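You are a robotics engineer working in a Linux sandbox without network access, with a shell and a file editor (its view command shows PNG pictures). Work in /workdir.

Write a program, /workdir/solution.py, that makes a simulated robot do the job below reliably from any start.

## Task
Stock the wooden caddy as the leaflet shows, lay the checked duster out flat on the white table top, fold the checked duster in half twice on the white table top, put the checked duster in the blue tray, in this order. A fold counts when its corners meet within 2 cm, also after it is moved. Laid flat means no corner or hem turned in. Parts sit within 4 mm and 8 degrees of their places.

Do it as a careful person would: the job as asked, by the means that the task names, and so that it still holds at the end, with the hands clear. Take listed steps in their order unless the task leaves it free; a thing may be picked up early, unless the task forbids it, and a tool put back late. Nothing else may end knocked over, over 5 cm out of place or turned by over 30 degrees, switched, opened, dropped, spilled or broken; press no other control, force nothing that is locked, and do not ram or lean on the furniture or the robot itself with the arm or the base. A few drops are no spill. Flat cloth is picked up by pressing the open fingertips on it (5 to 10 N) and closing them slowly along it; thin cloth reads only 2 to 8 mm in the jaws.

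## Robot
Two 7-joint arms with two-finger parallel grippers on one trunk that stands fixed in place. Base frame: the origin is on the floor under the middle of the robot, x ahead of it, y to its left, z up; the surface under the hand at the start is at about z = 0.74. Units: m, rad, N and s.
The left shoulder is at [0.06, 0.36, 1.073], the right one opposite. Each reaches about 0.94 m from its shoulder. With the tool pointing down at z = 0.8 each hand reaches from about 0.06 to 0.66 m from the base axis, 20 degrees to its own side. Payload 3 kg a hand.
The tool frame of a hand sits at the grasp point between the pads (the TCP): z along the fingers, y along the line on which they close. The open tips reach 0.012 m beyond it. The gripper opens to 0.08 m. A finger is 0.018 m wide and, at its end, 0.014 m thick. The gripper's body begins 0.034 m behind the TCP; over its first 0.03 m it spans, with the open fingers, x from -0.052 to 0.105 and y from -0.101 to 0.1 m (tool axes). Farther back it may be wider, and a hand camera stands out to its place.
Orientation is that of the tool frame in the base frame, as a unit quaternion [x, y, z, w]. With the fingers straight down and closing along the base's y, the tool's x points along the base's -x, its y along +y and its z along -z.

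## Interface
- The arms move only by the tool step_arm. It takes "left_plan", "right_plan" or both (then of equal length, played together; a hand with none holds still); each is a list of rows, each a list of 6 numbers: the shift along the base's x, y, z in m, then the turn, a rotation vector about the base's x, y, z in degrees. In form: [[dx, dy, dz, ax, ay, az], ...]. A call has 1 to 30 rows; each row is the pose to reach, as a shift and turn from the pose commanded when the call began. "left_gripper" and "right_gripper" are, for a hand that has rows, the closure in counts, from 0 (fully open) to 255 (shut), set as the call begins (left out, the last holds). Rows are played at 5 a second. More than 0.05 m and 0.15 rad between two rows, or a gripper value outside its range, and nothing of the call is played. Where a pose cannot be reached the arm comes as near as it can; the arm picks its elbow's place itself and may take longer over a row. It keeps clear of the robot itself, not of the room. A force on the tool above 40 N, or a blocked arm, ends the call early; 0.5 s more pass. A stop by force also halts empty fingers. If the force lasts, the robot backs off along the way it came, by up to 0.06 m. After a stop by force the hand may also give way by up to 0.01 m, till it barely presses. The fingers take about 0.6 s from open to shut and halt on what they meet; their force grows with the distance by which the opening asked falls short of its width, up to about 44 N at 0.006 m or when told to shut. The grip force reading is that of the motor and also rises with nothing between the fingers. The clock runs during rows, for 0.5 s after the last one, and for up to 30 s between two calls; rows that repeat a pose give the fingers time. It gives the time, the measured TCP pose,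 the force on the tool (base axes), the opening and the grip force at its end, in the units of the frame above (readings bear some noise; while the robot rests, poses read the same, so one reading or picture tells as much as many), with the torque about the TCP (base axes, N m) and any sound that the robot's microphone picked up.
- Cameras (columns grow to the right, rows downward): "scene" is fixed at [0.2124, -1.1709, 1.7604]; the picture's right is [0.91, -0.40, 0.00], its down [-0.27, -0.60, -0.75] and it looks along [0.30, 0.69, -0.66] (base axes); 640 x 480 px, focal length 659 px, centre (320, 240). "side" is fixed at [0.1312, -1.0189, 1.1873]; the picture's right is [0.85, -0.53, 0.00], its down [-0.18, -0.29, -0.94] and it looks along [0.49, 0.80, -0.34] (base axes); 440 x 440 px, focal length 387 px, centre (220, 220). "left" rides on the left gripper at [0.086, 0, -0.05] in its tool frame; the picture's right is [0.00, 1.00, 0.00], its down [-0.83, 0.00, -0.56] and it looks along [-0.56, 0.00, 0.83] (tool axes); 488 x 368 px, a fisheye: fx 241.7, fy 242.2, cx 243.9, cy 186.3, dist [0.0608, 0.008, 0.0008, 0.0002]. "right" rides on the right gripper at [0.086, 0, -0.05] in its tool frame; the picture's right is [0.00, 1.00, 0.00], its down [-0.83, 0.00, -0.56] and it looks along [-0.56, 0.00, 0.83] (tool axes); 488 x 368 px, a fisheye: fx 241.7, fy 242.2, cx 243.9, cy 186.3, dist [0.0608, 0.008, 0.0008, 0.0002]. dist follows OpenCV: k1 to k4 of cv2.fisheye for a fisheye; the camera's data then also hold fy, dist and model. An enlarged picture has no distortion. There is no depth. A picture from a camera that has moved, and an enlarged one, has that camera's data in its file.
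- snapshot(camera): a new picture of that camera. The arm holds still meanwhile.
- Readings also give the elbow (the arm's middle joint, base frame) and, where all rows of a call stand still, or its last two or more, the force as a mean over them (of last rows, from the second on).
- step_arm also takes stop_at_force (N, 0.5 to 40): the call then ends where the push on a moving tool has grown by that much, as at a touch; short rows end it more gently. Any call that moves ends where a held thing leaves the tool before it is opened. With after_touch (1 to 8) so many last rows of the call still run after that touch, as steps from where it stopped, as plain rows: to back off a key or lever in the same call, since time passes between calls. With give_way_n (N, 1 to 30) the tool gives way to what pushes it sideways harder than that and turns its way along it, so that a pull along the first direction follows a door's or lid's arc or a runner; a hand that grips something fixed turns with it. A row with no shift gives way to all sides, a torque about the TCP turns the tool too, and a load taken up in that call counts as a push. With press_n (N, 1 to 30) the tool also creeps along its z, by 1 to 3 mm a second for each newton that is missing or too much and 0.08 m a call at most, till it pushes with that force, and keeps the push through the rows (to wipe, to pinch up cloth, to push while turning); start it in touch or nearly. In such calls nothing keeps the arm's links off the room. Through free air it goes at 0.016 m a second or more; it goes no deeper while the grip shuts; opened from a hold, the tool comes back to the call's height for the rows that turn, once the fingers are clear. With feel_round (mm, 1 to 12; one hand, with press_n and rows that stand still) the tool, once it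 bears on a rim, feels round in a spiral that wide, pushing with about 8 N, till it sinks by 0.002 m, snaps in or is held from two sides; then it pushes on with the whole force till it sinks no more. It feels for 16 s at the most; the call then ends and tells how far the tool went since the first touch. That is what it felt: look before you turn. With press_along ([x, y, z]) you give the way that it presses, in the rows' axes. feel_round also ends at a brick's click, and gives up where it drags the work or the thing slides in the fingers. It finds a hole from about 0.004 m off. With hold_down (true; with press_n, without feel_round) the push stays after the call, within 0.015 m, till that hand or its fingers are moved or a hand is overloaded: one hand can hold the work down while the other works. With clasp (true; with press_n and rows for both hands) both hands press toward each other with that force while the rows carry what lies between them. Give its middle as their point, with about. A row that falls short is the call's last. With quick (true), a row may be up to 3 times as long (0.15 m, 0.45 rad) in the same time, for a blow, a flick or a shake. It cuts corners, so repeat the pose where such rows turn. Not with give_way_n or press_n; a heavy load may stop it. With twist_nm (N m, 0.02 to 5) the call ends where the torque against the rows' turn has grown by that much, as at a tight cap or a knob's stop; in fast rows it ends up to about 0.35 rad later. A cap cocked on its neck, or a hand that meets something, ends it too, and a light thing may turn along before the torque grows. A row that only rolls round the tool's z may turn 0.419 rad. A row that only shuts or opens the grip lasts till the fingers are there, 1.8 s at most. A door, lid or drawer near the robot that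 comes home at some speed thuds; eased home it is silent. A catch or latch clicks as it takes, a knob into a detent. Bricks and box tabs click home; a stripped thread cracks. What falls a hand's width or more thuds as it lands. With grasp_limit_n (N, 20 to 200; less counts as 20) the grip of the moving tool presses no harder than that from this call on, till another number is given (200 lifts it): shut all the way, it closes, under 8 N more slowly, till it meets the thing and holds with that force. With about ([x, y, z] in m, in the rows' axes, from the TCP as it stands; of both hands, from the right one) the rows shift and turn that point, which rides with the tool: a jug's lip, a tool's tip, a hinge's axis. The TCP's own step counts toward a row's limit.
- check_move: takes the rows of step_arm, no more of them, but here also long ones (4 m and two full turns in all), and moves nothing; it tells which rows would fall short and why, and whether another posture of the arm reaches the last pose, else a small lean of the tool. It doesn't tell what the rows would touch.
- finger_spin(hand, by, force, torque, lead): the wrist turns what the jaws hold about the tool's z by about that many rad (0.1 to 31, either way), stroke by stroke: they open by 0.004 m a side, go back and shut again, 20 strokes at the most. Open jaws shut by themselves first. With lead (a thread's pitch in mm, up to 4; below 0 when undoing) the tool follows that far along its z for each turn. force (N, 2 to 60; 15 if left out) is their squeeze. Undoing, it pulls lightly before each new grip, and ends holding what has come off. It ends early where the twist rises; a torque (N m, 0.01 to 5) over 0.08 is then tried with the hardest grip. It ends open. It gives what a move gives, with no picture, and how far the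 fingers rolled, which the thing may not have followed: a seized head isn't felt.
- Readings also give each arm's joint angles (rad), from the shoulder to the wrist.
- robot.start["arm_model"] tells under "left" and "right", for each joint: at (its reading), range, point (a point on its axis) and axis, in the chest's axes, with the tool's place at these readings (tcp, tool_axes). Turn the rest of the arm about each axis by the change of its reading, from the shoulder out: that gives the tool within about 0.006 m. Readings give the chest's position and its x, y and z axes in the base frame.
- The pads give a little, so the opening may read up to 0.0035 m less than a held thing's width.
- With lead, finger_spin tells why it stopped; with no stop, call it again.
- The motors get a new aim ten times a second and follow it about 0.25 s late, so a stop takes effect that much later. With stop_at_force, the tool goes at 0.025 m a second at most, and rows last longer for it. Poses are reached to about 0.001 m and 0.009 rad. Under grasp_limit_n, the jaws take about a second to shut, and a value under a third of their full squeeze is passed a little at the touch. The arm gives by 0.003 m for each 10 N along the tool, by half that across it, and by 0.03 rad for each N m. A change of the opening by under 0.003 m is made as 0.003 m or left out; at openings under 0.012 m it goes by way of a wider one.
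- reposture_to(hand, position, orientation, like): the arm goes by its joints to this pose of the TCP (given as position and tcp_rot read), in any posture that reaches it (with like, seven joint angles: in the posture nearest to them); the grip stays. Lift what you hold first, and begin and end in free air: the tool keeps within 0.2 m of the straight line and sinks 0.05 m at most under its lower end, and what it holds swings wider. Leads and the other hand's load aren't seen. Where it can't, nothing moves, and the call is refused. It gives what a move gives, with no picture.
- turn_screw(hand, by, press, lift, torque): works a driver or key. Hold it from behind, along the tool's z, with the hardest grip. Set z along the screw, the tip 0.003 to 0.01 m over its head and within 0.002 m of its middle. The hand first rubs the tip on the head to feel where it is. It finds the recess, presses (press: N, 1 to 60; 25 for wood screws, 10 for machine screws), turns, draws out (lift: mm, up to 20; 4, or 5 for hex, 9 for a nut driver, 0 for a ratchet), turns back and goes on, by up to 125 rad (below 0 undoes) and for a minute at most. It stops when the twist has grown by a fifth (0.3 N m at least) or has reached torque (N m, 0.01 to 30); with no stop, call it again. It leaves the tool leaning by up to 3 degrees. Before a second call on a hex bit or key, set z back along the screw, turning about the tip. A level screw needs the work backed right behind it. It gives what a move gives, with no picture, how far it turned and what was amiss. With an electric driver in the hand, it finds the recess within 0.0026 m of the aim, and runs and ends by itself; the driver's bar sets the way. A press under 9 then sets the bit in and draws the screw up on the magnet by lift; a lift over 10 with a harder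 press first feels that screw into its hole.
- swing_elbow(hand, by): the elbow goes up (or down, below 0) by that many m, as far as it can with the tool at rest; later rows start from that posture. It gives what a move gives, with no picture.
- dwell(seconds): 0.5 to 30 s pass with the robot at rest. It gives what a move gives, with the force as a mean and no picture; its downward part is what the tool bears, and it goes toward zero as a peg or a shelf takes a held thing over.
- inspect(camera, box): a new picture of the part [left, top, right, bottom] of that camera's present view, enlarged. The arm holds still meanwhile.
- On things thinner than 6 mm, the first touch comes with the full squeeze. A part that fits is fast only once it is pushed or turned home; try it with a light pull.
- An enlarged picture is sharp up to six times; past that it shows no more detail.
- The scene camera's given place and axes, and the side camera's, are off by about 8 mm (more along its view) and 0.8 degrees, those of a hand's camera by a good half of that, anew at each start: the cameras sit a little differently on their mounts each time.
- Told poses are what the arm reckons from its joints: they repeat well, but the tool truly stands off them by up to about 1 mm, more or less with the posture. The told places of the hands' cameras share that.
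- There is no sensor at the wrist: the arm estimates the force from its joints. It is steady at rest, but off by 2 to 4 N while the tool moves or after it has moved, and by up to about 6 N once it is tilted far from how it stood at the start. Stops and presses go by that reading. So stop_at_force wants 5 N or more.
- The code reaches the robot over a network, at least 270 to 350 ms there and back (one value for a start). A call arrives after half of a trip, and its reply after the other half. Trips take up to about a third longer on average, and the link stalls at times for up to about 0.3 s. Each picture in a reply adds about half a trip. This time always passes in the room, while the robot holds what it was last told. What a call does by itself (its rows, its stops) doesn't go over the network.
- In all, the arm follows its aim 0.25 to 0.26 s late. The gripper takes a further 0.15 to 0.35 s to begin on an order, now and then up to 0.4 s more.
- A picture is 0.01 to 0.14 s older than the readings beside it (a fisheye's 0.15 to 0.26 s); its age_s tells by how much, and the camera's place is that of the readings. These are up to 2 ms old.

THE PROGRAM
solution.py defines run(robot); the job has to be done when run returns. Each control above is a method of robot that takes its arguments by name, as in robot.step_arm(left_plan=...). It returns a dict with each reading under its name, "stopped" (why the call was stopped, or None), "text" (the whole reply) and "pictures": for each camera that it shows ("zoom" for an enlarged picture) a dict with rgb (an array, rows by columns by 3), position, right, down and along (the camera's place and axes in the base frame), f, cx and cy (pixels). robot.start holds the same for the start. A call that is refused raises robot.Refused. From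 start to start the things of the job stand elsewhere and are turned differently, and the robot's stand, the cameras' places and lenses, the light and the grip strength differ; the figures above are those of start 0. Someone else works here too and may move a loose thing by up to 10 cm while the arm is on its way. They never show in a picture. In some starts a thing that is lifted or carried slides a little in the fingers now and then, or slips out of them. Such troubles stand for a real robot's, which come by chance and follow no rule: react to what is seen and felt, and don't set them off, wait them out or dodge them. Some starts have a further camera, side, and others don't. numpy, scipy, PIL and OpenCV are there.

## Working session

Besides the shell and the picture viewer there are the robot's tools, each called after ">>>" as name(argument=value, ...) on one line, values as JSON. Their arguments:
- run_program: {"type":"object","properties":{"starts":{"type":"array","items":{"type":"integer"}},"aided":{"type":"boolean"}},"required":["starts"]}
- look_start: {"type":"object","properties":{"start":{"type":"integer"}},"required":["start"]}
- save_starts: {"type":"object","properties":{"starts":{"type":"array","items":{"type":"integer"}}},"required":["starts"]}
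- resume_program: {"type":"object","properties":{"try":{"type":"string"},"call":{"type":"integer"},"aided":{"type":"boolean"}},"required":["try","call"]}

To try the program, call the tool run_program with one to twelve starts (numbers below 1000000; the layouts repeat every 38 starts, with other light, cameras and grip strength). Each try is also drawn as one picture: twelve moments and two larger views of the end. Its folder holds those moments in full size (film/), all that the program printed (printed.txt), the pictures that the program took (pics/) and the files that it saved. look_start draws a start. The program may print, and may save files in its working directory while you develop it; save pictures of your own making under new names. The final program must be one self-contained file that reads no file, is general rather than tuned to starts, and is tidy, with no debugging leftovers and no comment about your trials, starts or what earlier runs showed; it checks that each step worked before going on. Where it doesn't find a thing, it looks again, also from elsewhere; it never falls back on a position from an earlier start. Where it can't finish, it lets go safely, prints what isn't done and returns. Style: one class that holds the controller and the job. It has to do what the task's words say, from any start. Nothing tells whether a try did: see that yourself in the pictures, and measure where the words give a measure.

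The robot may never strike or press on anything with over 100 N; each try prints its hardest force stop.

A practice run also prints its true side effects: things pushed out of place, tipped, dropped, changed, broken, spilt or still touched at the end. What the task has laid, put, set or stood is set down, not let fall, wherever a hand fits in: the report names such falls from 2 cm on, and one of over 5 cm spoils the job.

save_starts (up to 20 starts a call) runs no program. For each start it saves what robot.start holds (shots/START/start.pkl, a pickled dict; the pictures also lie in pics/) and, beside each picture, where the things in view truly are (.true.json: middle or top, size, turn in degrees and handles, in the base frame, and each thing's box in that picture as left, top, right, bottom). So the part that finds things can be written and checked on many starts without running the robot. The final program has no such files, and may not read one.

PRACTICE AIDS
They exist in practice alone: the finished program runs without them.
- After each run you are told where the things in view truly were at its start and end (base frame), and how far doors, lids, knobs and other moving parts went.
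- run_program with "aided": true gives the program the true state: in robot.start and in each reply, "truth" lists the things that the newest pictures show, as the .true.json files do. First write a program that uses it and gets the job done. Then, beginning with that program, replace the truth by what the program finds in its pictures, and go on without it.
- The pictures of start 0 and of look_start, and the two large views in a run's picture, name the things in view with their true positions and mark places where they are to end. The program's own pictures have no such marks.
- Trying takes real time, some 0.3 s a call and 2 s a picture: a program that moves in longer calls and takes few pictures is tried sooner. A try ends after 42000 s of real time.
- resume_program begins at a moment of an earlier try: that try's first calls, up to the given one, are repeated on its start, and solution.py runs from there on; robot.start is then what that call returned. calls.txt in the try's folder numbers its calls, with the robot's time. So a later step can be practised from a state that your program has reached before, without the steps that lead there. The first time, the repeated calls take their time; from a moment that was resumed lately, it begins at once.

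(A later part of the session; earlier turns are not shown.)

```bash
cd /workdir && cat dev/hook.py dev/f7.py; cat tools/hist.py; python3 tools/hist.py runs/082_*
```

```text
import sys, time, pickle, traceback
def setup(robot):
    sys.stdout=open('log.txt','w',buffering=1); np.set_printoptions(precision=4,suppress=True,linewidth=200)
    job=Job(robot); job.t0=time.time(); job.ncall=0; job.truth={}
    order=job.order
    def logged(control,**a):
        r=order(control,**a); job.ncall+=1
        for t in r.get('truth') or []:
            o=job.truth.get(t['name']); job.truth[t['name']]=t
            if o and 'centre' in t and 'tape' not in t['name'] and length(np.subtract(o['centre'],t['centre']))>0.012 and max(o['centre'][2],t['centre'][2])<(0.8 if 'leaf' not in t['name'] else 2): print('  MOVED',t['name'],o['centre'],t['centre'],o.get('yaw'),t.get('yaw'),'tilt',t.get('tilt'))
        if r.get('truth'): job.truths=r['truth']
        H=[h for h in HANDS if h+'_plan' in a or a.get('hand')==h]
        print('#%d %.1f/%.0f'%(job.ncall,job.readings['t'],time.time()-job.t0),control[:4],a.get('camera',''),*[f"{h[0]} n{len(a.get(h+'_plan',[]))} p{job.readings[h+'_position']} f{job.readings[h+'_contact_force']} w{job.opening(h)}" for h in H],
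              'dq %.2f'%np.abs(job.joints(a['hand'])-a['like']).max() if 'like' in a else '',*[k for k in a if k in('press_n','stop_at_force','feel_round')],r.get('stopped') or '')
        return r
    job.order=logged
    def note_held(view,held,step):
        c=transform(view['tool']@held,[0,0,step.shape.height/2]); T=[t for t in getattr(job,'truths',[]) if step.shape.name in t['name'] and step.colour in t['name']]
        if T:
            t=min(T,key=lambda t:length(t['centre']-c)); d=(t['centre']-c)@(view['tool']@held)[:3,:3]
            if length(d)>0.003 or t['tilt']>3:
                print('  SLID',d*1000,t['tilt']); job.saved.setdefault('slid',[]).append((view,held,step[0],step[1][0],t))
    def note_trouble(step):
        job.order('snapshot',camera='scene')
        print('  TRUTH',[(t['centre'],t['tilt']) for t in getattr(job,'truths',[]) if step.shape.name in t['name'] and step.colour in t['name']])
    def note_stray(views,step,spot):
        T=[t for t in getattr(job,'truths',[]) if step.shape.name in t['name'] and step.colour in t['name']]
        print('  STRAY TRUTH',[(t['centre'],t['tilt']) for t in T]); job.nstray=getattr(job,'nstray',0)+1
        dump('stray%d'%job.nstray,dict(views=views,step=STOCK.index(step),spot=spot,truth=T,state=state(job),wide=getattr(job,'wide',None)))
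    spots=job.stray_spots
    def stray_spots(views,colour): job.wide=views; return spots(views,colour)
    job.stray_spots=stray_spots
    def note_duster(views,outline):
        job.ndust=getattr(job,'ndust',0)+1; d=job.truth.get('checked duster')
        if d: D=np.array(d['own_corners']); print('  DUSTER',job.ndust,D[:,:2].tolist(),'adj',np.round(length(D-np.roll(D,-1,0))*1000),d['top_z'],d['lies_open'])
        dump('dust%02d'%job.ndust,dict(views=[{k:v for k,v in w.items() if k!='whole'} for w in views],outline=outline,truth=d,state=state(job),call=job.ncall))
    def note_fold(tag,plan):
        if not job.truth: return
        if tag!='start': job.order('inspect',camera='right',box=[174,178,314,318])
        D=np.array(job.truth['checked duster']['own_corners']); l,r=[plan[h]['path'][1][:3,3] if tag=='start' else job.pose(h)[:3,3] for h in HANDS]
        X=np.c_[to_local([*(l+r)[:2]/2,bearing(-leftward((l-r)[:2]))],D),D[:,2]-l[2]]*1000
        if tag=='start':
            job.pairs=sorted([(i,j%4) for i in range(4) for j in(i-1,i+1) if X[i,0]>0>X[j%4,0]],key=lambda p:X[p[0],1]); job.line='  FOLD s%d p%d'%(job.span*1000,job.press)
        job.line+=' | %s '%tag[0]+' '.join('%d,%d'%(length(X[j,::2])-length(X[i,::2]),X[j,1]-X[i,1]) for i,j in job.pairs)+(' w%d,%d'%tuple(round(1000*job.opening(h)) for h in HANDS) if tag=='pinch' else '')
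        if tag=='end': print(job.line,'max %d'%(1000*spread(D)))
    job.note_fold=note_fold; job.span,job.press=0.07,10; job.rounds=10
    job.note_duster=note_duster; job.note_hang=job.note_action=lambda:None
    job.note_stray=note_stray; job.note_held=note_held; job.note_trouble=note_trouble
    return job
def pack(x):
    if isinstance(x,dict): return {k:(v.astype(np.float16) if k in('image','whole') else pack(v)) for k,v in x.items()}
    if isinstance(x,(list,tuple)): return [pack(v) for v in x]
    return x
def dump(name,x): pickle.dump(pack(x),open(name+'.pkl','wb'))
def state(j):
    d={k:getattr(j,k,None) for k in ('table','tray','leaflet','caddy','heap','duster','home','mount','gains','rest','arms')}
    d['loose']=[(p.colour,p.shape.name,p.spot,p.axis) for p in j.loose]; d['seated']=[STOCK.index(p) for p in j.seated]; return d
def restore(j,d):
    SH={s.name:s for s in (SPOOL,POT,ROLL)}
    for k,v in d.items(): setattr(j,k,v)
    j.loose=[Part(c,SH[n],np.array(s),np.array(a)) for c,n,s,a in d['loose']]; j.seated=[STOCK[i] for i in d['seated']]
def resume(robot):
    import base64
    st=robot.start
    if 'left_position' not in st: st=dict(st,**robot.dwell(seconds=0.5))
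    S=pickle.loads(base64.b64decode(STATES)); key=min(S,key=lambda k:np.abs(np.r_[st['left_position'],st['right_position']]-k).sum())
    Job.arm_model=lambda s,h:S[key]['arms'][h]
    class R:
        start=st
        def __getattr__(s,k): return getattr(robot,k)
    job=setup(R()); restore(job,S[key]); return job
def duster(job,cam='scene'):
    job.order('snapshot',camera=cam); d=job.truth['checked duster']; print('   duster',d['own_corners'],d['top_z'],d['lies_open']); return np.array(d['own_corners'])
def spread(C): return length(C[:,None]-C).max()
def layers(job,yaw,tag):
    job.order('snapshot',camera='scene'); d=job.truth['checked duster']; D=np.array(d['own_corners']); R=np.c_[to_local([*D.mean(0)[:2],yaw],D),D[:,2]-D[:,2].mean()]
    print('  L',tag,np.round(R*1000).astype(int).tolist(),'adj',np.round(length(D-np.roll(D,-1,0))*1000),'max %.0f'%(1000*spread(D)),d['top_z'],d['lies_open']); return D
def watch(job,zoom=None):
    order=job.order
    def watched(control,**a):
        r=order(control,**a)
        if control=='step_arm':
            l,q=job.pose('left')[:3,3],job.pose('right')[:3,3]
            if zoom:
                for h in HANDS: order('inspect',camera=h,box=zoom)
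            else: order('snapshot',camera='scene')
            d=job.truth['checked duster']; D=np.array(d['own_corners'])
            print('  W%d'%job.ncall,np.round(np.c_[to_local([*(l+q)[:2]/2,bearing(-leftward((l-q)[:2]))],D),D[:,2]-l[2]]*1000).astype(int).tolist(),d['top_z'],'z%.3f'%l[2],[job.opening(h) for h in HANDS])
        return r
    job.order=watched
def shot(job,size=0.25,cams=('scene',)):
    c=np.mean([job.pose(h)[:3,3] for h in HANDS if job.pose(h)[2,3]<1.0 or job.opening(h)<0.02] or [at_height(job.duster,0.8)],0)-[0,0,0.05]
    for cam in cams:
        if cam not in job.saved: job.saved[cam]=job.look(cam)
        v=job.saved[cam]; half=size*v['focal'][0]/length(c-v['frame'][:3,3])
        Job.order(job,'inspect',camera=cam,box=np.round(np.clip(project(v,c)+[[-half],[half]],0,v['image'].shape[1::-1])).astype(int).ravel().tolist())
def film(job,size=0.22,cams=('scene',)):
    order=job.order
    def filmed(control,**a):
        r=order(control,**a)
        if control=='step_arm': shot(job,size,cams)
        return r
    job.order=filmed
def TC(job): return np.array(job.truth['checked duster']['own_corners'])
def ACW(job):
    D=TC(job)[:,:2]; return D if leftward(D[1]-D[0])@(D[2]-D[1])>0 else D[::-1]
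def close(job,p,yaw,h=0.2,slant=0.8,r=0.1):
    v=job.look_at(np.array(p[:2]),h,slant=slant,yaw=yaw)
    if v is not None: job.enlarge(v,at_height(p[:2],TABLE_Z),r)
def variant(job,C,v):
    ins={0:(0.015,0.034),1:(0.02,0.007),2:(0.02,0.016),3:(0.015,0.034),4:(0.015,0.034)}[v]; keep=job.note_fold
    if v==3:
        def plan_fold(corners,half,opening,insets,goal):
            near,far=sorted(corners.reshape(2,2,2).mean(1),key=heading(job.table[2]).dot); u=unit(far-near); p=stripe_border(job.duster_view,(near+far)/2,u)
            grips=[(np.array([*p,bearing(w*leftward(u)),PINCH_Z+0.007]),{h:np.array([0,0,np.pi/2])},{'in':0.0}) for w in(1,-1) for h in HANDS]
            return job.plan_lay(grips,2*half[1],2*half[0],opening,(2*half[1],0.012,0.012),goal)[1:]
        job.plan_fold=plan_fold; job.note_fold=lambda t,p:t=='hang' and shot(job)
    if v==4:
        def pinch(plan,opening,press):
            job.come_down(plan,opening); job.bear_down(plan,press,0.016); job.ease_off(plan,press); job.set_jaws(plan,0.0,grasp_limit_n=200); job.check_hold(plan)
        job.pinch=pinch
    try: job.fold(C,DUSTER_HALF/2,FULL_OPEN,ins)
    except RuntimeError as e: print('Trouble',e); job.put_down()
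    finally:
        job.note_fold=keep; job.__dict__.pop('pinch',0); job.__dict__.pop('plan_fold',0)
    print('  RESULT',v,job.ndust,'%.0f'%(1000*spread(TC(job))),job.line if v!=3 else '')
def run(robot):
    job=setup(robot); job.rounds=12; job.press=8; job.line=''; job.holds_middle=lambda *a:True; note=job.note_duster
    def timed(*a):
        note(*a)
        if time.time()-job.t0>4200: raise KeyboardInterrupt
    job.note_duster=timed
    v=int(robot.start['pictures']['scene']['rgb'].sum())%5
    try:
        job.get_bearings(); job.heap=[]
        job.see_tray(); job.home=job.tray; job.drag_tray(job.on_table([-0.15], [-0.54], [0.0])[0])
        while time.time()-job.t0<3500:
            C=job.lay_flat()
            try: C=job.fold(C, DUSTER_HALF[::-1] / [1, 2], FOLD_SPAN, (0.02, 0.02))
            except RuntimeError as e: print('Trouble',e); job.put_down(); continue
            variant(job,C,v); v=(v+1)%5
    except BaseException: traceback.print_exc(file=sys.stdout)
    dump('state',state(job))
import sys,re
for r in sys.argv[1:]:
    out=''; lays={}
    for l in open(r+'/log.txt'):
        if l.startswith('  DUSTER'): out+=' | %s:%d'%(l.split()[1],100*float(l.split()[-1]))
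        elif l.startswith('  taut'): out+='/%s'%l.split()[1][2:4]
        elif l.startswith('  lay'): lays[re.search(r'\[.*\]',l)[0]]=l.split()[-3][:2]
        elif l.startswith('  flat True'): out+='F'
        elif l.startswith('  act'): m=re.search(r'\[.*\]',l); out+=' '+l.split()[1]+(lays.get(m[0],'?') if m else '')
        elif l.startswith('Trouble'): out+=' !'+('reach' if 'reach' in l else 'fing' if 'fingers' in l else 'force' if 'force' in l else l.split()[-1])
        elif l.startswith('  crumpled'): out+=' cr'
        elif l.startswith('Traceback'): out+=' CRASH'
        elif l.startswith('  FOLD'): out+=' ['+l.split('| e')[-1].strip()+']'
        elif l.startswith('STAGE stowed') or l.startswith('STAGE home'): out+=' %s %.0f'%(l.split()[1],1000*float(l.split()[2]))
    print(r[5:],out)
082_start102  CRASH
082_start103  | 1:15 tr | 2:39 H1.0in/42 | 3:56 H1.3in/20 | 4:69 W2.2ou/30 | 5:79 sl | 6:100F [9,14 0,7 max 323] | 7:51 [6,-6 -5,-16 max 21] | 8:26 | 9:26 tr | 10:21 tr | 11:27 H0.8in/30 | 12:55 H1.8in/27 | 13:78 W2.4ou/24 | 14:74 sl | 15:88 W1.7ou/24 | 16:73 sl | 17:85 W2.3ou/21 | 18:73 sl | 19:86 W2.3ou/21 | 20:74 sl CRASH
082_start110  | 1:21 tr | 2:37 H1.2in/25 | 3:70 W3.1ou/34 | 4:81 sl | 5:100F [1,7 -1,5 max 322] | 6:51 [3,-13 0,-8 max 23] | 7:27 !meet | 8:27 tr | 9:20 tr | 10:21 tr | 11:39 H0.9in/27 | 12:47 H1.1in/36 | 13:53 H1.4in/18 | 14:70 W2.3ou/27 | 15:79 sl | 16:99F [-12,-13 0,-19 max 330] | 17:52 !meet | 18:52 tr | 19:23 H1.0in/27 | 20:33 H2.0in/22 | 21:35 H1.1in/25 | 22:59 H2.8in/24 | 23:94 W2.8ou/25 | 24:85 sl | 25:100F [1,3 0,1 max 315] | 26:51 [4,-4 4,3 max 29] | 27:26 !meet | 28:26 tr | 29:22 H2.0in !fing | 30:23 tr | 31:31 H1.5in !fing | 32:31 H0.8in/27 | 33:56 H2.9in/34 | 34:90 W3.0ou/35 | 35:83 sl | 36:99F [-2,1 -4,-3 max 315] | 37:50 [7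,0 2,0 max 23] | 38:26 | 39:26 tr | 40:24 H1.4in/16 | 41:47 H1.4in/19 | 42:83 W2.3ou/27 | 43:67 sl | 44:83 W2.4ou/27 | 45:68 sl | 46:82 W2.5ou/27 | 47:68 sl | 48:81 W2.6ou/27 | 49:68 sl | 50:82 W2.5ou/27 CRASH
082_start112  | 1:17 tr | 2:35 H1.3in !fing | 3:35 H1.3in !fing | 4:35 H1.3in !fing | 5:35 H1.4in !fing | 6:35 H0.6in !fing | 7:34 H1.4in !fing | 8:34 H0.5in !fing | 9:34 H2.1in/38 | 10:28 H1.3in/29 | 11:70 W2.9ou/34 | 12:80 sl CRASH
082_start116  | 1:21 tr | 2:41 H1.2in/45 | 3:37 H1.1in/34 | 4:45 H1.3in/46 | 5:34 H1.1in/33 | 6:31 H1.2in/47 | 7:24 H1.6in/45 | 8:26 H1.1in/34 | 9:34 H1.4in/45 | 10:44 H0.9in/31 | 11:38 H1.3in/44 | 12:30 H1.5on/22 CRASH
082_start140  CRASH
082_start141  | 1:15 tr | 2:27 H1.0in/39 | 3:51 H2.2in/22 | 4:80 H2.0in/16 | 5:83 W2.3ou/27 | 6:77 sl | 7:97 W3.1ou/35 | 8:79 sl | 9:100F [10,16 -14,19 max 332] | 10:51 !meet | 11:51 tr | 12:54 H0.9in/48 | 13:55 H2.2in/22 | 14:88 W2.8ou/25 | 15:87 sl | 16:100F [1,-4 1,-4 max 319] | 17:51 [10,7 26,12 max 33] | 18:27 !meet | 19:27 tr | 20:21 tr !fing | 21:22 tr | 22:24 tr | 23:33 H0.7in/31 | 24:33 H1.3in/17 | 25:57 H2.2in/30 | 26:85 W3.0ou/35 | 27:82 sl | 28:99F [0,-2 1,-3 max 318] | 29:51 [27,13 10,4 max 37] | 30:27 !meet | 31:27 tr | 32:32 H1.2in/18 | 33:48 H0.6in/34 | 34:72 W2.5ou/27 | 35:77 sl | 36:93 W2.8ou/25 | 37:87 sl | 38:100F [0,4 -2,0 max 318] | 39:50 [-1,-5 -11,-13 max 21] | 40:27 !meet | 41:27 tr | 42:22 H1.4in/15 | 43:44 H0.8in/26 | 44:52 H2.0in/16 | 45:77 H2.2in !fing | 46:57 H1.0in/35 | 47:59 H1.2in/31 | 48:85 W3.0ou/35 | 49:81 sl | 50:99F [-2,-11 -4,-17 max 324] | 51:50 CRASH
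082_start148  | 1:21 tr | 2:43 H1.5in/16 | 3:68 H2.5in/30 | 4:89 W3.0ou/34 | 5:83 sl | 6:100F [0,-4 0,-5 max 319] | 7:51 | 8:26 !meet | 9:26 tr | 10:17 tr | 11:22 tr | 12:39 H1.0in/32 | 13:31 H0.6in/32 | 14:33 H0.8in/33 | 15:44 H1.1in/34 | 16:90 W2.6ou/24 | 17:86 sl | 18:100 W3.2ou/35 | 19:83 sl | 20:100F [0,-6 -4,-15 max 319] | 21:51 [-16,11 -1,4 max 26] | 22:24 | 23:24 tr | 24:24 tr | 25:21 tr | 26:28 H0.6in/31 | 27:39 H1.3in/25 | 28:44 H1.4in/19 | 29:64 H2.2in/27 | 30:70 H1.8in/25 | 31:81 W2.5ou/27 | 32:76 sl | 33:94 W2.8ou/25 | 34:80 sl CRASH
082_start150  | 1:17 tr | 2:33 H1.4in/41 | 3:36 H1.6in !fing | 4:39 H1.4in/30 | 5:48 H2.0in/16 | 6:72 W2.3ou/27 | 7:79 sl | 8:100F [0,1 -2,0 max 316] | 9:50 | 10:23 !meet | 11:23 tr | 12:21 tr | 13:27 tr | 14:31 H1.4in/17 | 15:25 H1.1in/34 | 16:31 H0.5in/40 | 17:44 H1.0in/32 | 18:52 H1.4in/24 | 19:81 W2.8ou/24 | 20:87 sl | 21:99 W3.1ou/35 | 22:83 sl CRASH
082_start78  | 1:21 tr | 2:39 H2.2on/22 | 3:46 tr | 4:35 H1.3in/48 | 5:49 H1.0in/33 | 6:85 W3.1ou/35 | 7:82 sl | 8:98F !out | 9:98F !out | 10:98F !out | 11:98F !out | 12:98F !out | 13:98F !out | 14:98F !out | 15:98F !out | 16:98F !out | 17:98F !out | 18:98F !out | 19:98F !out | 20:98F !out | 21:98F !out | 22:98F !out | 23:98F !out | 24:98F !out | 25:98F !out | 26:98F !out | 27:98F !out | 28:98F !out | 29:98F !out | 30:98F !out | 31:98F !out | 32:98F !out | 33:98F !out | 34:98F !out | 35:98F !out | 36:98F !out | 37:98F !out | 38:98F !out | 39:98F !out | 40:98F !out | 41:98F !out | 42:98F !out | 43:98F !out | 44:98F !out | 45:98F !out | 46:98F !out | 47:98F !out | 48:98F !out | 49:98F !out | 50:98F !out | 51:98F !out | 52:98F !out | 53:98F !out | 54:98F !out | 55:98F !out | 56:98F !out | 57:98F !out | 58:98F !out | 59:98F !out | 60:98F !out | 61:98F !out | 62:98F !out | 63:98F !out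 | 64:98F !out | 65:98F !out | 66:98F !out | 67:98F !out | 68:98F !out | 69:98F !out | 70:98F !out | 71:98F !out | 72:98F !out | 73:98F !out | 74:98F !out | 75:98F !out | 76:98F !out | 77:98F !out | 78:98F !out | 79:98F !out | 80:98F !out | 81:98F !out | 82:98F !out | 83:98F !out | 84:98F !out | 85:98F !out | 86:98F !out | 87:98F !out | 88:98F !out | 89:98F !out | 90:98F !out | 91:98F !out | 92:98F !out | 93:98F !out | 94:98F !out | 95:98F !out | 96:98F !out | 97:98F !out | 98:98F !out | 99:98F !out | 100:98F !out | 101:98F !out | 102:98F !out | 103:98F !out | 104:98F !out | 105:98F !out | 106:98F !out | 107:98F !out | 108:98F !out | 109:98F !out | 110:98F !out | 111:98F !out | 112:98F !out | 113:98F !out | 114:98F !out | 115:98F !out | 116:98F !out | 117:98F !out | 118:98F !out | 119:98F !out | 120:98F !out | 121:98F !out | 122:98F !out | 123:98F !out | 124:98F !out | 125:98F !out | 126:98F !out | 127:98F !out | 128:98F !out | 129:98F !out | 130:98F !out | 131:98F !out | 132:98F !out | 133:98F !out | 134:98F !out | 135:98F !out | 136:98F !out | 137:98F !out | 138:98F !out | 139:98F !out | 140:98F !out | 141:98F !out | 142:98F !out | 143:98F !out | 144:98F !out | 145:98F !out | 146:98F !out | 147:98F !out | 148:98F !out | 149:98F !out | 150:98F !out | 151:98F !out | 152:98F !out | 153:98F !out | 154:98F !out | 155:98F !out | 156:98F !out | 157:98F !out | 158:98F !out | 159:98F !out | 160:98F !out | 161:98F !out | 162:98F !out | 163:98F !out | 164:98F !out | 165:98F !out | 166:98F !out | 167:98F !out | 168:98F !out | 169:98F !out | 170:98F !out | 171:98F !out | 172:98F !out | 173:98F !out | 174:98F !out | 175:98F !out | 176:98F !out | 177:98F !out | 178:98F !out | 179:98F !out | 180:98F !out | 181:98F !out | 182:98F !out | 183:98F !out | 184:98F !out | 185:98F !out | 186:98F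 !out | 187:98F !out | 188:98F !out | 189:98F !out | 190:98F !out | 191:98F !out | 192:98F !out | 193:98F !out | 194:98F !out | 195:98F !out | 196:98F !out | 197:98F !out | 198:98F !out | 199:98F !out | 200:98F !out | 201:98F !out | 202:98F !out | 203:98F !out | 204:98F !out | 205:98F !out | 206:98F !out | 207:98F !out | 208:98F !out | 209:98F !out | 210:98F !out | 211:98F !out | 212:98F !out | 213:98F !out | 214:98F !out | 215:98F !out | 216:98F !out | 217:98F !out | 218:98F !out | 219:98F !out | 220:98F !out | 221:98F !out | 222:98F !out | 223:98F !out | 224:98F !out | 225:98F !out | 226:98F !out | 227:98F !out | 228:98F !out | 229:98F !out | 230:98F !out | 231:98F !out | 232:98F !out | 233:98F !out | 234:98F !out | 235:98F !out | 236:98F !out | 237:98F !out | 238:98F !out | 239:98F !out | 240:98F !out | 241:98F !out | 242:98F !out | 243:98F !out | 244:98F !out | 245:98F !out | 246:98F !out | 247:98F !out | 248:98F !out | 249:98F !out | 250:98F !out | 251:98F !out | 252:98F !out | 253:98F !out | 254:98F !out | 255:98F !out | 256:98F !out | 257:98F !out | 258:98F !out | 259:98F !out | 260:98F !out | 261:98F !out | 262:98F !out | 263:98F !out | 264:98F !out | 265:98F !out | 266:98F !out | 267:98F !out | 268:98F !out | 269:98F !out | 270:98F !out | 271:98F !out | 272:98F !out | 273:98F !out | 274:98F !out | 275:98F !out | 276:98F !out | 277:98F !out | 278:98F !out | 279:98F !out | 280:98F !out | 281:98F !out | 282:98F !out | 283:98F !out | 284:98F !out | 285:98F !out | 286:98F !out | 287:98F !out | 288:98F !out | 289:98F !out | 290:98F !out | 291:98F !out | 292:98F !out | 293:98F !out | 294:98F !out | 295:98F !out | 296:98F !out | 297:98F !out | 298:98F !out | 299:98F !out | 300:98F !out | 301:98F !out | 302:98F !out | 303:98F !out | 304:98F !out | 305:98F !out | 306:98F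 !out | 307:98F !out | 308:98F !out | 309:98F !out | 310:98F !out | 311:98F !out | 312:98F !out | 313:98F !out | 314:98F !out | 315:98F !out | 316:98F !out | 317:98F !out | 318:98F !out | 319:98F !out | 320:98F !out | 321:98F !out | 322:98F !out | 323:98F !out | 324:98F !out | 325:98F !out | 326:98F !out | 327:98F !out | 328:98F !out | 329:98F !out | 330:98F !out | 331:98F !out | 332:98F !out | 333:98F !out | 334:98F !out | 335:98F !out | 336:98F !out | 337:98F !out | 338:98F !out | 339:98F !out | 340:98F !out | 341:98F !out | 342:98F !out | 343:98F !out | 344:98F !out | 345:98F !out | 346:98F !out | 347:98F !out | 348:98F !out | 349:98F !out | 350:98F !out | 351:98F !out | 352:98F !out | 353:98F !out | 354:98F !out | 355:98F !out | 356:98F !out | 357:98F !out | 358:98F !out | 359:98F !out | 360:98F !out | 361:98F !out | 362:98F !out | 363:98F !out | 364:98F !out | 365:98F !out | 366:98F !out | 367:98F !out | 368:98F !out | 369:98F !out | 370:98F !out | 371:98F !out | 372:98F !out | 373:98F !out | 374:98F !out | 375:98F !out | 376:98F !out | 377:98F !out | 378:98F !out | 379:98F !out | 380:98F !out | 381:98F !out | 382:98F !out | 383:98F !out | 384:98F !out | 385:98F !out | 386:98F !out | 387:98F !out | 388:98F !out | 389:98F !out | 390:98F !out | 391:98F !out | 392:98F !out | 393:98F !out | 394:98F !out | 395:98F !out | 396:98F !out | 397:98F !out | 398:98F !out | 399:98F !out | 400:98F !out | 401:98F !out | 402:98F !out | 403:98F !out | 404:98F !out | 405:98F !out | 406:98F !out | 407:98F !out | 408:98F !out | 409:98F !out | 410:98F !out | 411:98F !out | 412:98F !out | 413:98F !out | 414:98F !out | 415:98F !out | 416:98F !out | 417:98F !out | 418:98F !out | 419:98F !out | 420:98F !out | 421:98F !out | 422:98F !out | 423:98F !out | 424:98F !out | 425:98F !out | 426:98F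 !out | 427:98F !out | 428:98F !out | 429:98F !out | 430:98F !out | 431:98F !out | 432:98F !out | 433:98F !out | 434:98F !out | 435:98F !out | 436:98F !out
```

```bash
cd /workdir && ls -lt --time-style=+%d_%H:%M dev | awk '{print $6,$7,$5}' | tr '\n' ';'; echo; ls -ldt --time-style=+%d_%H:%M runs/0[2-7]* | awk '{print $6,$7}' | sed 's/runs\///; s/_start/:/' | awk '{split($2,a,":"); if(a[1]!=p){printf "%s %s; ",$1,$2}; p=a[1]}'; python3 -c "import mujoco" ; python3 -c "import numba"; which gcc g++ cc; df -h . | tail -1
```

```text
  ;04_13:28 f7.py 2058;04_12:28 f6.py 2430;04_11:24 f5.py 539;04_10:54 d4.py 2339;04_10:54 states.py 24763;04_10:01 f4.py 1199;04_09:50 d3.py 2158;04_09:34 d2.py 2053;04_09:15 d1.py 866;04_09:15 hook.py 7581;04_08:36 f3.py 851;04_08:19 c22.py 781;04_08:08 c23.py 292;04_05:34 f2.py 956;04_05:09 c21.py 1690;04_04:46 c20.py 281;04_04:16 c19.py 949;04_03:43 c18.py 1151;04_03:20 c17.py 296;04_03:11 c16.py 1105;04_03:05 c15.py 486;04_02:28 c14.py 146;04_02:28 f1.py 538;04_02:24 c13.py 534;04_02:16 c12.py 1353;04_02:09 c11.py 2383;04_02:03 c10.py 1535;04_02:00 c9.py 1616;04_01:57 c8.py 1427;04_01:53 c7.py 1748;04_01:43 c6.py 1282;04_01:37 c5.py 1783;04_01:26 c4.py 1488;04_01:23 c3.py 1276;04_01:16 c2.py 2012;04_01:07 c1.py 1232;04_00:50 r3.py 561;04_00:50 r4.py 1272;03_21:30 r2.py 952;03_21:22 r1.py 182;03_21:15 e12.py 1732;03_21:15 h.py 1028;03_21:12 e11.py 1420;03_21:09 e10.py 1392;03_21:06 e9.py 914;03_21:04 e8.py 1330;03_20:55 e7.py 1086;03_18:21 e6.py 978;03_18:21 base.py 4350;03_17:56 e5.py 1590;03_17:55 kin.py 2560;03_17:51 e4.py 1617;03_17:26 e3.py 1100;03_17:25 cam.py 810;03_17:02 e2.py 945;03_16:55 e1.py 512;
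04_11:22 079:14; 04_10:36 078:23; 04_10:00 077:3; 04_09:49 076:3; 04_09:32 075:3; 04_09:06 074:13; 04_08:22 073:13; 04_08:18 072:13; 04_08:15 071:13; 04_08:14 070:13; 04_08:11 069:13; 04_08:10 068:13; 04_08:06 067:13; 04_08:00 066:13; 04_07:55 065:13; 04_07:50 064:13; 04_07:47 063:13; 04_07:44 062:13; 04_07:41 061:13; 04_07:03 060:8; 04_05:27 059:9; 04_05:08 058:9; 04_05:02 057:9; 04_04:46 056:9; 04_04:27 055:0; 04_04:14 054:0; 04_04:08 053:0; 04_03:56 052:0; 04_03:51 051:0; 04_03:41 050:0; 04_03:17 049:0; 04_03:10 048:0; 04_03:04 047:0; 04_02:59 046:0; 04_02:53 045:0; 04_02:50 044:0; 04_02:49 043:0; 04_02:39 042:0; 04_02:27 041:0; 04_02:23 040:0; 04_02:13 039:34; 04_02:09 038:34; 04_02:08 037:34; 04_02:03 036:34; 04_01:58 035:34; 04_01:56 034:34; 04_01:53 033:34; 04_01:43 032:34; 04_01:39 031:34; 04_01:36 030:34; 04_01:29 029:34; 04_01:26 028:34; 04_01:25 027:34; 04_01:23 026:34; 04_01:19 025:34; 04_01:15 024:34; 04_00:58 023:6; 04_00:49 022:8; 03_22:08 021:2; 03_22:00 020:7; /dev/vda        252G  9.6G   72G  12% /Traceback (most recent call last):
  File "<string>", line 1, in <module>
    import numba
ModuleNotFoundError: No module named 'numba'
which: no gcc in (/usr/local/sbin:/usr/local/bin:/usr/sbin:/usr/bin:/sbin:/bin)
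which: no g++ in (/usr/local/sbin:/usr/local/bin:/usr/sbin:/usr/bin:/sbin:/bin)
which: no cc in (/usr/local/sbin:/usr/local/bin:/usr/sbin:/usr/bin:/sbin:/bin)
```

```bash
cd /workdir; for f in c5 c7; do echo "== $f"; cat dev/$f.py | cut -c1-330; done; for r in 029 030 031 032 033 034 035; do echo "-- $r"; grep -h -E "^   duster|^  L |^ \[" runs/${r}_start34/log.txt | cut -c1-150 | tail -12; done
```

```text
== c5
def run(robot):
    job=resume(robot)
    try:
        D=duster(job); end=[ 0.6783,-0.0461,-0.9948]; hang=0.207
        L=to_local(end,D); l,r=D[L[:,1]>0,:2].mean(0),D[L[:,1]<0,:2].mean(0); n=-leftward(unit(l-r))*(hang-0.003); C=np.array([l,r,r+n,l+n]); inset=0.025
        a,b=(C[0]+C[1])/2,(C[2]+C[3])/2; w=length(a-b); hang=(length(C[0]-C[1])+length(C[2]-C[3]))/4
        hold=np.array([*(a+b)/2,bearing(a-b)+np.pi/2]); 
        if np.cos(hold[2])>0: hold[2]+=np.pi
        hold[2]%=2*np.pi; end=np.array([0.50,-0.03,np.pi+0.3]); print(hold,end,w,hang,job.table,job.tray)
        rows=job.lay_track(hold,end,hang,0.08)
        tr=[np.c_[to_base(rows[:,:3],[0,s*(w/2-inset)]),rows[:,2]+np.pi/2,rows[:,3]] for s in (-1,1)]
        plan=job.plan_pinches(HANDS,tr,0.046)
        layers(job,hold[2],'before')
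        print('pinch',job.pinch(plan,0.046,20,0.0015)); layers(job,hold[2],'pinched')
        job.note_hang=lambda:layers(job,end[2],'hang')
        job.move({hand: way["path"][2:7] for hand, way in plan.items()}, 0.03, settle=2); job.note_hang()
        job.move({hand: way["path"][7:-1] for hand, way in plan.items()}, 0.02); layers(job,end[2],'laid')
        for h in HANDS: job.order('inspect',camera=h,box=[144,118,344,318])
        job.set_jaws(plan,0.024); layers(job,end[2],'opened'); d=heading(end[2])
        job.move({h:[shifted(job.aim[h],0.006),shifted(job.aim[h],0.006,0.035*d)] for h in plan},0.01); layers(job,end[2],'swept')
        for h in HANDS: job.order('inspect',camera=h,box=[144,118,344,318])
        job.move({h:[shifted(job.aim[h],0.04)] for h in plan},0.025); layers(job,end[2],'free')
        for h in HANDS: job.order('inspect',camera=h,box=[94,18,394,318])
    except Exception: traceback.print_exc(file=sys.stdout)
    dump('state',state(job))
== c7
def run(robot):
    job=resume(robot)
    def pics():
        for h in HANDS: job.order('inspect',camera=h,box=[144,98,344,298])
    try:
        D=duster(job); a,b=(D[0,:2]+D[3,:2])/2,(D[1,:2]+D[2,:2])/2   # carry edge at a (near the robot)
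        Lc=length(a-b); w=0.204; yaw=bearing(a-b)%(2*np.pi); m=0.046; inset=0.018; op=0.07; hang=Lc-m
        hold=np.array([*to_base([*a,yaw],[-m,w/2]),yaw]); end=np.array([0.50,-0.01,np.pi+0.35]); z0=TABLE_Z+PINCH_Z
        top=TABLE_Z+hang+0.005; r=Lc/2-m
        def row(x,z,e=None): e=end if e is None else e; return [*to_base(e,[x,0,e[2]]),z]
        rows=np.array([[*hold,z0+0.004],row(-0.2*hang,z0+0.6*hang,hold),row(-0.4*hang,top,hold),row(m+0.04,top),row(m+0.03,top-0.035),row(m-0.06,top-0.1),row(-r-0.04,z0+r),row(-r+0.02,z0+r),row(-0.25*r,z0+0.55*r),row(0,z0+0.02)])
        def tr(rows): return [np.c_[to_base(rows[:,:3],[0,s*(w/2-inset)]),rows[:,2]+np.pi/2,rows[:,3]] for s in (-1,1)]
        plan=job.plan_pinches(HANDS,tr(rows),op)
        layers(job,hold[2],'before')
        print('pinch',job.pinch(plan,op,10,0.0015)); layers(job,hold[2],'pinched'); pics()
        job.move({hand: way["path"][2:5] for hand, way in plan.items()}, 0.03, settle=3); layers(job,end[2],'hang'); pics()
        job.move({hand: way["path"][5:9] for hand, way in plan.items()}, 0.02); D=layers(job,end[2],'half')
        for h in HANDS: job.order('inspect',camera=h,box=[0,0,488,368])
        off=(D[1,:2]+D[2,:2])/2-to_base(end,[m,-w/2]); print('off',to_local([0,0,end[2]],off))
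        job.move({hand: [shifted(p,0,off) for p in way["path"][9:11]] for hand, way in plan.items()}, 0.02); layers(job,end[2],'over'); pics()
    except Exception: traceback.print_exc(file=sys.stdout)
    dump('state',state(job))
-- 029
   duster [[0.443, 0.036, 0.741], [0.71, 0.196, 0.741], [0.711, 0.204, 0.745], [0.443, 0.046, 0.744]] 0.755 0.5
  L before [[158, 4, -2], [-153, 3, -2], [-158, -3, 2], [153, -4, 1]] adj [311.   9. 311.  10.] max 316 0.755 0.5
  L hang [[64, 36, -12], [-58, 39, -12], [-22, -37, 11], [15, -37, 14]] adj [122.  88.  37.  92.] max 122 0.921 0.13
  L laid [[56, 39, -2], [-70, 51, -2], [-6, -48, 7], [20, -41, -2]] adj [127. 119.  28.  88.] max 129 0.772 0.29
  L opened [[56, 39, -2], [-71, 51, -2], [-6, -49, 7], [20, -41, -2]] adj [128. 120.  28.  88.] max 130 0.77 0.31
  L free [[56, 39, -2], [-71, 51, -2], [-5, -49, 7], [20, -41, -2]] adj [128. 121.  28.  88.] max 130 0.77 0.31
-- 030
   duster [[0.443, 0.036, 0.741], [0.71, 0.196, 0.741], [0.711, 0.204, 0.745], [0.443, 0.046, 0.744]] 0.755 0.5
-- 031
   duster [[0.443, 0.036, 0.741], [0.71, 0.196, 0.741], [0.711, 0.204, 0.745], [0.443, 0.046, 0.744]] 0.755 0.5
  L before [[158, 4, -2], [-153, 3, -2], [-158, -3, 2], [153, -4, 1]] adj [311.   9. 311.  10.] max 316 0.755 0.5
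  L pinched [[142, 1, -2], [-136, 6, -2], [-139, 0, 1], [133, -7, 2]] adj [279.   7. 273.  12.] max 282 0.766 0.43
  L hang [[12, -2, -4], [-5, 3, -3], [-25, 0, 1], [18, -1, 8]] adj [17. 21. 44. 14.] max 44 0.93 0.08
  L laid [[-5, 0, -2], [-8, 6, -1], [-10, 5, 4], [23, -12, -2]] adj [ 6.  6. 38. 31.] max 38 0.777 0.24
  L opened [[-5, 1, -2], [-8, 7, -1], [-11, 4, 5], [23, -11, -2]] adj [ 6.  7. 38. 31.] max 38 0.771 0.25
  L swept [[-5, 1, -2], [-7, 8, -1], [-9, 6, 4], [21, -15, -2]] adj [ 7.  6. 37. 31.] max 37 0.768 0.27
  L free [[-5, 1, -2], [-7, 8, -1], [-9, 6, 4], [21, -15, -2]] adj [ 7.  6. 37. 31.] max 37 0.768 0.27
-- 032
   duster [[0.443, 0.036, 0.741], [0.71, 0.196, 0.741], [0.711, 0.204, 0.745], [0.443, 0.046, 0.744]] 0.755 0.5
  L before [[158, 4, -2], [-153, 3, -2], [-158, -3, 2], [153, -4, 1]] adj [311.   9. 311.  10.] max 316 0.755 0.5
  L pinched [[159, 7, -1], [-144, 0, -1], [-147, -6, 3], [132, -2, -1]] adj [303.   8. 279.  28.] max 307 0.767 0.47
  L hang [[24, 127, 37], [-34, 6, -99], [-8, -66, -97], [18, -67, 158]] adj [191.  76. 256. 229.] max 272 1.029 0.12
  L half [[-25, 110, -28], [12, 15, -30], [37, -59, -21], [-24, -65, 80]] adj [102.  79. 118. 206.] max 206 0.882 0.22
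  L over [[-32, 100, -3], [5, 4, -5], [29, -70, 4], [-2, -34, 3]] adj [103.  78.  47. 138.] max 181 0.782 0.24
-- 033
-- 034
   duster [[0.443, 0.036, 0.741], [0.71, 0.196, 0.741], [0.711, 0.204, 0.745], [0.443, 0.046, 0.744]] 0.755 0.5
  L before [[158, 4, -2], [-153, 3, -2], [-158, -3, 2], [153, -4, 1]] adj [311.   9. 311.  10.] max 316 0.755 0.5
  L pinched [[132, 7, -1], [-126, 1, -1], [-129, -4, 3], [122, -4, -1]] adj [258.   7. 251.  15.] max 262 0.782 0.42
  L hang [[5, 3, 103], [4, 19, -118], [-14, -11, -104], [5, -11, 121]] adj [222.  38. 226.  23.] max 241 1.029 0.05
  L half [[-52, 3, 31], [64, 22, -37], [40, -15, -43], [-51, -10, 49]] adj [136.  45. 130.  22.] max 147 0.882 0.25
  L over [[-31, 9, -4], [35, 17, 4], [10, -20, -2], [-14, -5, 2]] adj [67. 45. 28. 23.] max 67 0.793 0.24
-- 035
   duster [[0.443, 0.036, 0.741], [0.71, 0.196, 0.741], [0.711, 0.204, 0.745], [0.443, 0.046, 0.744]] 0.755 0.5
  L before [[-158, -4, -2], [153, -3, -2], [158, 3, 2], [-153, 4, 1]] adj [311.   9. 311.  10.] max 316 0.755 0.5
  L slid [[-158, -4, -6], [154, -4, 0], [159, 2, 3], [-155, 5, 5]] adj [312.   9. 314.  14.] max 318 0.753 0.5
  L free [[-157, -3, -9], [153, -4, 5], [158, 2, 8], [-154, 5, -4]] adj [310.   8. 313.  10.] max 315 0.753 0.51
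 [0.3119 0.0979]
 [0.3164 0.1041]
 [0.0042 0.1074]]
```

```bash
cd /workdir; for f in c21 d2 d3 d4; do echo "== $f"; cat dev/$f.py | cut -c1-300; done; ls runs | sed 's/_start/:/' | awk -F: '$1>=56 && $1<=79' | tr '\n' ' '
```

```text
== c21
def run(robot):
    job=resume(robot)
    try:
        C=job.see_folded(DUSTER_HALF[::-1]/[1,2])
        near, far = sorted(middle_thread(job.duster_view, C), key=lambda end: end @ heading(job.table[2]))
        spots=[near + 0.015 * unit(far - near), far - 0.036 * unit(far - near)]
        push = {"press_along": [0, 0, -1]}
        for span,press,slow,yaw in [(0.08,5,0,0),(0.08,16,0,0),(0.08,8,1,0),(0.08,8,0,0.25),(0.055,8,0,0),(0.04,8,0,0),(0.03,8,0,0)]:
          W=[]
          for lead in (0.004,0,-0.004):
            hold,grip=job.ridge_grip(*spots[::-1],lead)
            for h in grip: grip[h][2]+=yaw
            plan=job.plan_pinches(tracks_of(grip,hold[None]),span)
            if plan is None: continue
            if job.pose('left')[2,3]>0.9: job.take_up(plan)
            job.move({hand: [shifted(way["path"][1], up) for up in (0.04,0.014, 0.005, 0.0)] for hand, way in plan.items()}, 0.025, opening=span)
            job.bear_down(plan,press)
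            for o in np.arange(span-0.008,0.012,-0.008) if slow else (): job.set_jaws(plan,o,press_n=press,**push)
            job.set_jaws(plan,0,press_n=press,grasp_limit_n=200,**push); job.ease_off(plan,press)
            w=[round(1000*job.opening(h),1) for h in HANDS]
            job.order('inspect',camera='right',box=[174,178,314,318]); D=np.array(job.truth['checked duster']['own_corners'])
            W.append((w,np.round(to_local(hold[:3],D)[:,0]*1000).astype(int).tolist()))
            job.bear_down(plan,press,span); job.ease_off(plan,press); job.nudge(dict.fromkeys(plan,(0,0,0.02)))
          print(span,press,slow,yaw,W)
    except Exception: traceback.print_exc(file=sys.stdout)
    dump('state',state(job))
== d2
def quad(job):
    C=ACW(job); return np.roll(C,-np.argmin(C[:,0]-C[:,1]),0)   # near left, near right, far right, far left
def stretch(job):
    C=quad(job); l,r=(C[0]+C[3])/2,(C[1]+C[2])/2; u=unit(l-r); lack=0.414-length(l-r)
    T={h:np.array([[*(p-s*0.05*u),bearing(u),PINCH_Z+0.008]]) for h,p,s in zip(HANDS,(l,r),(1,-1))}
    plan=job.plan_pinches(T,0.08); job.come_down(plan,0.08)
    fw=heading(job.table[2])*(0.03+0.157-TABLE_HALF[0]-to_local(job.table,C.mean(0))[0])
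    job.bear_down(plan,7,shifts={h:SIDE[h]*u*(lack/2+0.012)+fw for h in HANDS}); job.ease_off(plan,7); job.withdraw(plan)
def peek(job):
    job.order('inspect',camera='right',box=[174,178,314,318]); C=quad(job); P=np.array(sorted([job.pose(h)[:2,3].tolist() for h in HANDS])); n=leftward(unit(P[1]-P[0]))
    return np.array([(C[0]+C[1]-2*P[0])@n,(C[2]+C[3]-2*P[1])@n])*1000
def trial(job,span,press,off):
    peek(job); C=quad(job); near,far=(C[0]+C[1])/2,(C[2]+C[3])/2; u=unit(far-near); n=leftward(u)
    spots=[near+0.022*u+off*n,far-0.022*u+off*n]; plans=[]
    for w in (1,-1):
        hold,grip=job.ridge_grip(*spots[::w]); plans.append(job.plan_pinches(tracks_of(grip,np.array([hold,hold+[0,0,0,0.085]])),span))
    plan=job.cheapest(plans); job.come_down(plan,span); job.bear_down(plan,press,0.0); job.ease_off(plan,press); p=peek(job); w=[job.opening(h) for h in HANDS]
    job.follow(plan,2,3,0.02); t=peek(job)
    print('  TENT s%d p%d off%d'%(span*1000,press,off*1000),'len',np.round(length(C-np.roll(C,-1,0))*1000),'pinch',np.round(p+2000*off),'tent',np.round(t+2000*off),w)
    job.follow(plan,1,2,0.02); job.let_go(plan,0.03); peek(job); stretch(job)
def run(robot):
    job=resume(robot)
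    try:
        job.see_duster(); stretch(job)
        for span,press,off in ((0.04,8,0),(0.04,8,0.004),(0.04,8,0.02),(0.04,8,-0.024),(0.03,8,0.036),(0.03,8,-0.04),(0.06,10,0.0),(0.06,10,0.028),(0.04,14,-0.012),(0.04,14,0.012),(0.078,14,-0.03)):
            trial(job,span,press,off)
        job.see_duster()
    except Exception: traceback.print_exc(file=sys.stdout)
== d3
def stretch(job,C):
    l,r=(C[0]+C[3])/2,(C[1]+C[2])/2; u=unit(l-r); lack=0.314-length(l-r)
    T={h:np.array([[*(p-s*0.04*u),bearing(u),PINCH_Z+0.008]]) for h,p,s in zip(HANDS,(l,r),(1,-1))}
    plan=job.plan_pinches(T,0.08); job.come_down(plan,0.08)
    job.bear_down(plan,7,shifts={h:SIDE[h]*u*(lack/2+0.008) for h in HANDS}); job.ease_off(plan,7); job.withdraw(plan)
def quad(job):
    C=corners_of(job.see_duster(),np.array([0.157,0.1035])); return np.roll(C,-np.argmin(C[:,0]-C[:,1]),0)
def peek(job,P=None):
    job.order('inspect',camera='left',box=[174,178,314,318]); D=TC(job); P=np.array(sorted([job.pose(h)[:2,3].tolist() for h in HANDS])) if P is None else P
    X=to_local([*P[0],bearing(P[1]-P[0])],D)*1000; pairs=[(i,(i+1)%4) for i in range(4) if X[i,1]*X[(i+1)%4,1]<0]
    return ' '.join('[w%d m%d l%d]'%(abs(X[i,1]-X[j,1]),X[i,1]+X[j,1],(X[i,0]-X[j,0])*np.sign(X[i,1])) for i,j in pairs)
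def trial(job,span,press,ins=(0.015,0.036)):
    C=quad(job); near,far=(C[0]+C[1])/2,(C[2]+C[3])/2; u=unit(far-near); n=leftward(u)
    spots=[near+ins[0]*u,far-ins[1]*u]; plans=[]; s=peek(job,np.array(spots))
    for w in (1,-1):
        hold,grip=job.ridge_grip(*spots[::w]); plans.append(job.plan_pinches(tracks_of(grip,np.array([hold,hold+[0,0,0,0.045]])),span))
    plan=job.cheapest(plans); job.come_down(plan,span); job.bear_down(plan,press,0.0); job.ease_off(plan,press)
    job.follow(plan,2,3,0.02); t=peek(job); w=[job.opening(h) for h in HANDS]; job.order('inspect',camera='right',box=[174,178,314,318])
    print('  TENT s%d p%d'%(span*1000,press),'start',s,'tent',t,w,'l near' if job.pose('left')[0,3]<job.pose('right')[0,3] else 'r near')
    job.follow(plan,1,2,0.02); job.let_go(plan,0.03); k=(span/2+0.022)*n; stretch(job,C+[-k,k,k,-k])
def run(robot):
    job=resume(robot)
    try:
        C=corners_of(job.see_duster(),DUSTER_HALF); job.span,job.press=0.04,8
        C=job.fold(C, DUSTER_HALF[::-1] / [1, 2], (0.022, 0.022), 0.0)
        for span,press in ((0.072,16),(0.072,10),(0.05,18),(0.04,18),(0.04,10)):
            trial(job,span,press)
        job.see_duster()
    except Exception: traceback.print_exc(file=sys.stdout)
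== d4
def stretch(job,C):
    l,r=(C[0]+C[3])/2,(C[1]+C[2])/2; u=unit(l-r); v=unit(C[0]-C[3])*0.04
    T={h:np.array([[*(p+v-s*0.045*u),bearing(u),PINCH_Z+0.008]]) for h,p,s in zip(HANDS,(l,r),(1,-1))}
    plan=job.plan_pinches(T,0.08,pressed=()); job.come_down(plan,0.08)
    job.bear_down(plan,7,shifts={h:SIDE[h]*u*0.02 for h in HANDS}); job.ease_off(plan,7); job.withdraw(plan)
def quad(job):
    C=corners_of(job.see_duster(),np.array([0.157,0.1035])); return np.roll(C,-np.argmin(C[:,0]-C[:,1]),0)
def peek(job,P,h):
    job.order('inspect',camera=h,box=[144,60,344,260]); return to_local([*P[0],bearing(P[1]-P[0])],TC(job))*1000
def trial(job,span,press,steps=1,ins=(0.015,0.036)):
    C=quad(job); D=TC(job)
    if sorted(length(D-np.roll(D,1,0)))[2]<0.305: stretch(job,C); C=quad(job)
    near,far=(C[0]+C[1])/2,(C[2]+C[3])/2; u=unit(far-near); n=leftward(u)
    spots=np.array([near+ins[0]*u,far-ins[1]*u]); plans=[]; X0=to_local([*spots[0],bearing(u)],TC(job))*1000
    pairs=[sorted((i,(i+1)%4),key=lambda k:X0[k,1]) for i in range(4) if X0[i,1]*X0[(i+1)%4,1]<0]; pairs.sort(key=lambda p:-TC(job)[p,2].sum())
    show=lambda X:' '.join('%s %d,%d'%(n,X[i,1]-X0[i,1],X0[j,1]-X[j,1]) for n,(i,j) in zip('TB',pairs))
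    for w in (1,-1):
        hold,grip=job.ridge_grip(*spots[::w]); plans.append(job.plan_pinches(tracks_of(grip,np.array([hold,hold+[0,0,0,0.045]])),span))
    plan=job.cheapest(plans); h=min(HANDS,key=lambda h:plan[h]['path'][1][0,3]); job.come_down(plan,span)
    push={"press_n": press, "press_along": [0, 0, -1]}; job.nudge(dict.fromkeys(plan, (0, 0)), settle=4, **push)
    for o in np.linspace(span,0,steps+1)[1:]:
        if not 0<o<0.012: job.set_jaws(plan,o,grasp_limit_n=200,**push)
    job.ease_off(plan,press); p=peek(job,spots,h); w=[job.opening(k) for k in (h,OTHER[h])]
    print('  TENT s%d p%d n%d i%d'%(span*1000,press,steps,ins[0]*1000),'start',[(round(X0[i,1]),round(X0[j,1])) for i,j in pairs],'pinch',show(p),w)
    job.unpinch(plan,span,press)
def run(robot):
    job=resume(robot)
    try:
        for a in ((0.04,25),(0.048,5),(0.048,12,5),(0.08,6),(0.08,12),(0.08,25),(0.08,12,8),(0.048,25),(0.048,12,1,(0.006,0.036)),(0.048,12,1,(0.028,0.022)),(0.04,12),(0.08,12,1,(0.006,0.036))):
            trial(job,*a)
        job.see_duster()
    except Exception: traceback.print_exc(file=sys.stdout)
056:1 056:13 056:2 056:4 056:5 056:7 056:8 056:9 057:9 058:9 059:9 060:1 060:13 060:14 060:2 060:4 060:5 060:7 060:8 061:13 062:13 063:13 064:13 065:13 066:13 067:13 068:13 069:13 070:13 071:13 072:13 073:13 074:0 074:1 074:12 074:13 074:2 074:3 074:4 074:5 074:6 074:7 074:8 074:9 075:3 076:3 077:3 078:12 078:13 078:14 078:15 078:16 078:17 078:18 078:19 078:20 078:21 078:22 078:23 079:14 
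```

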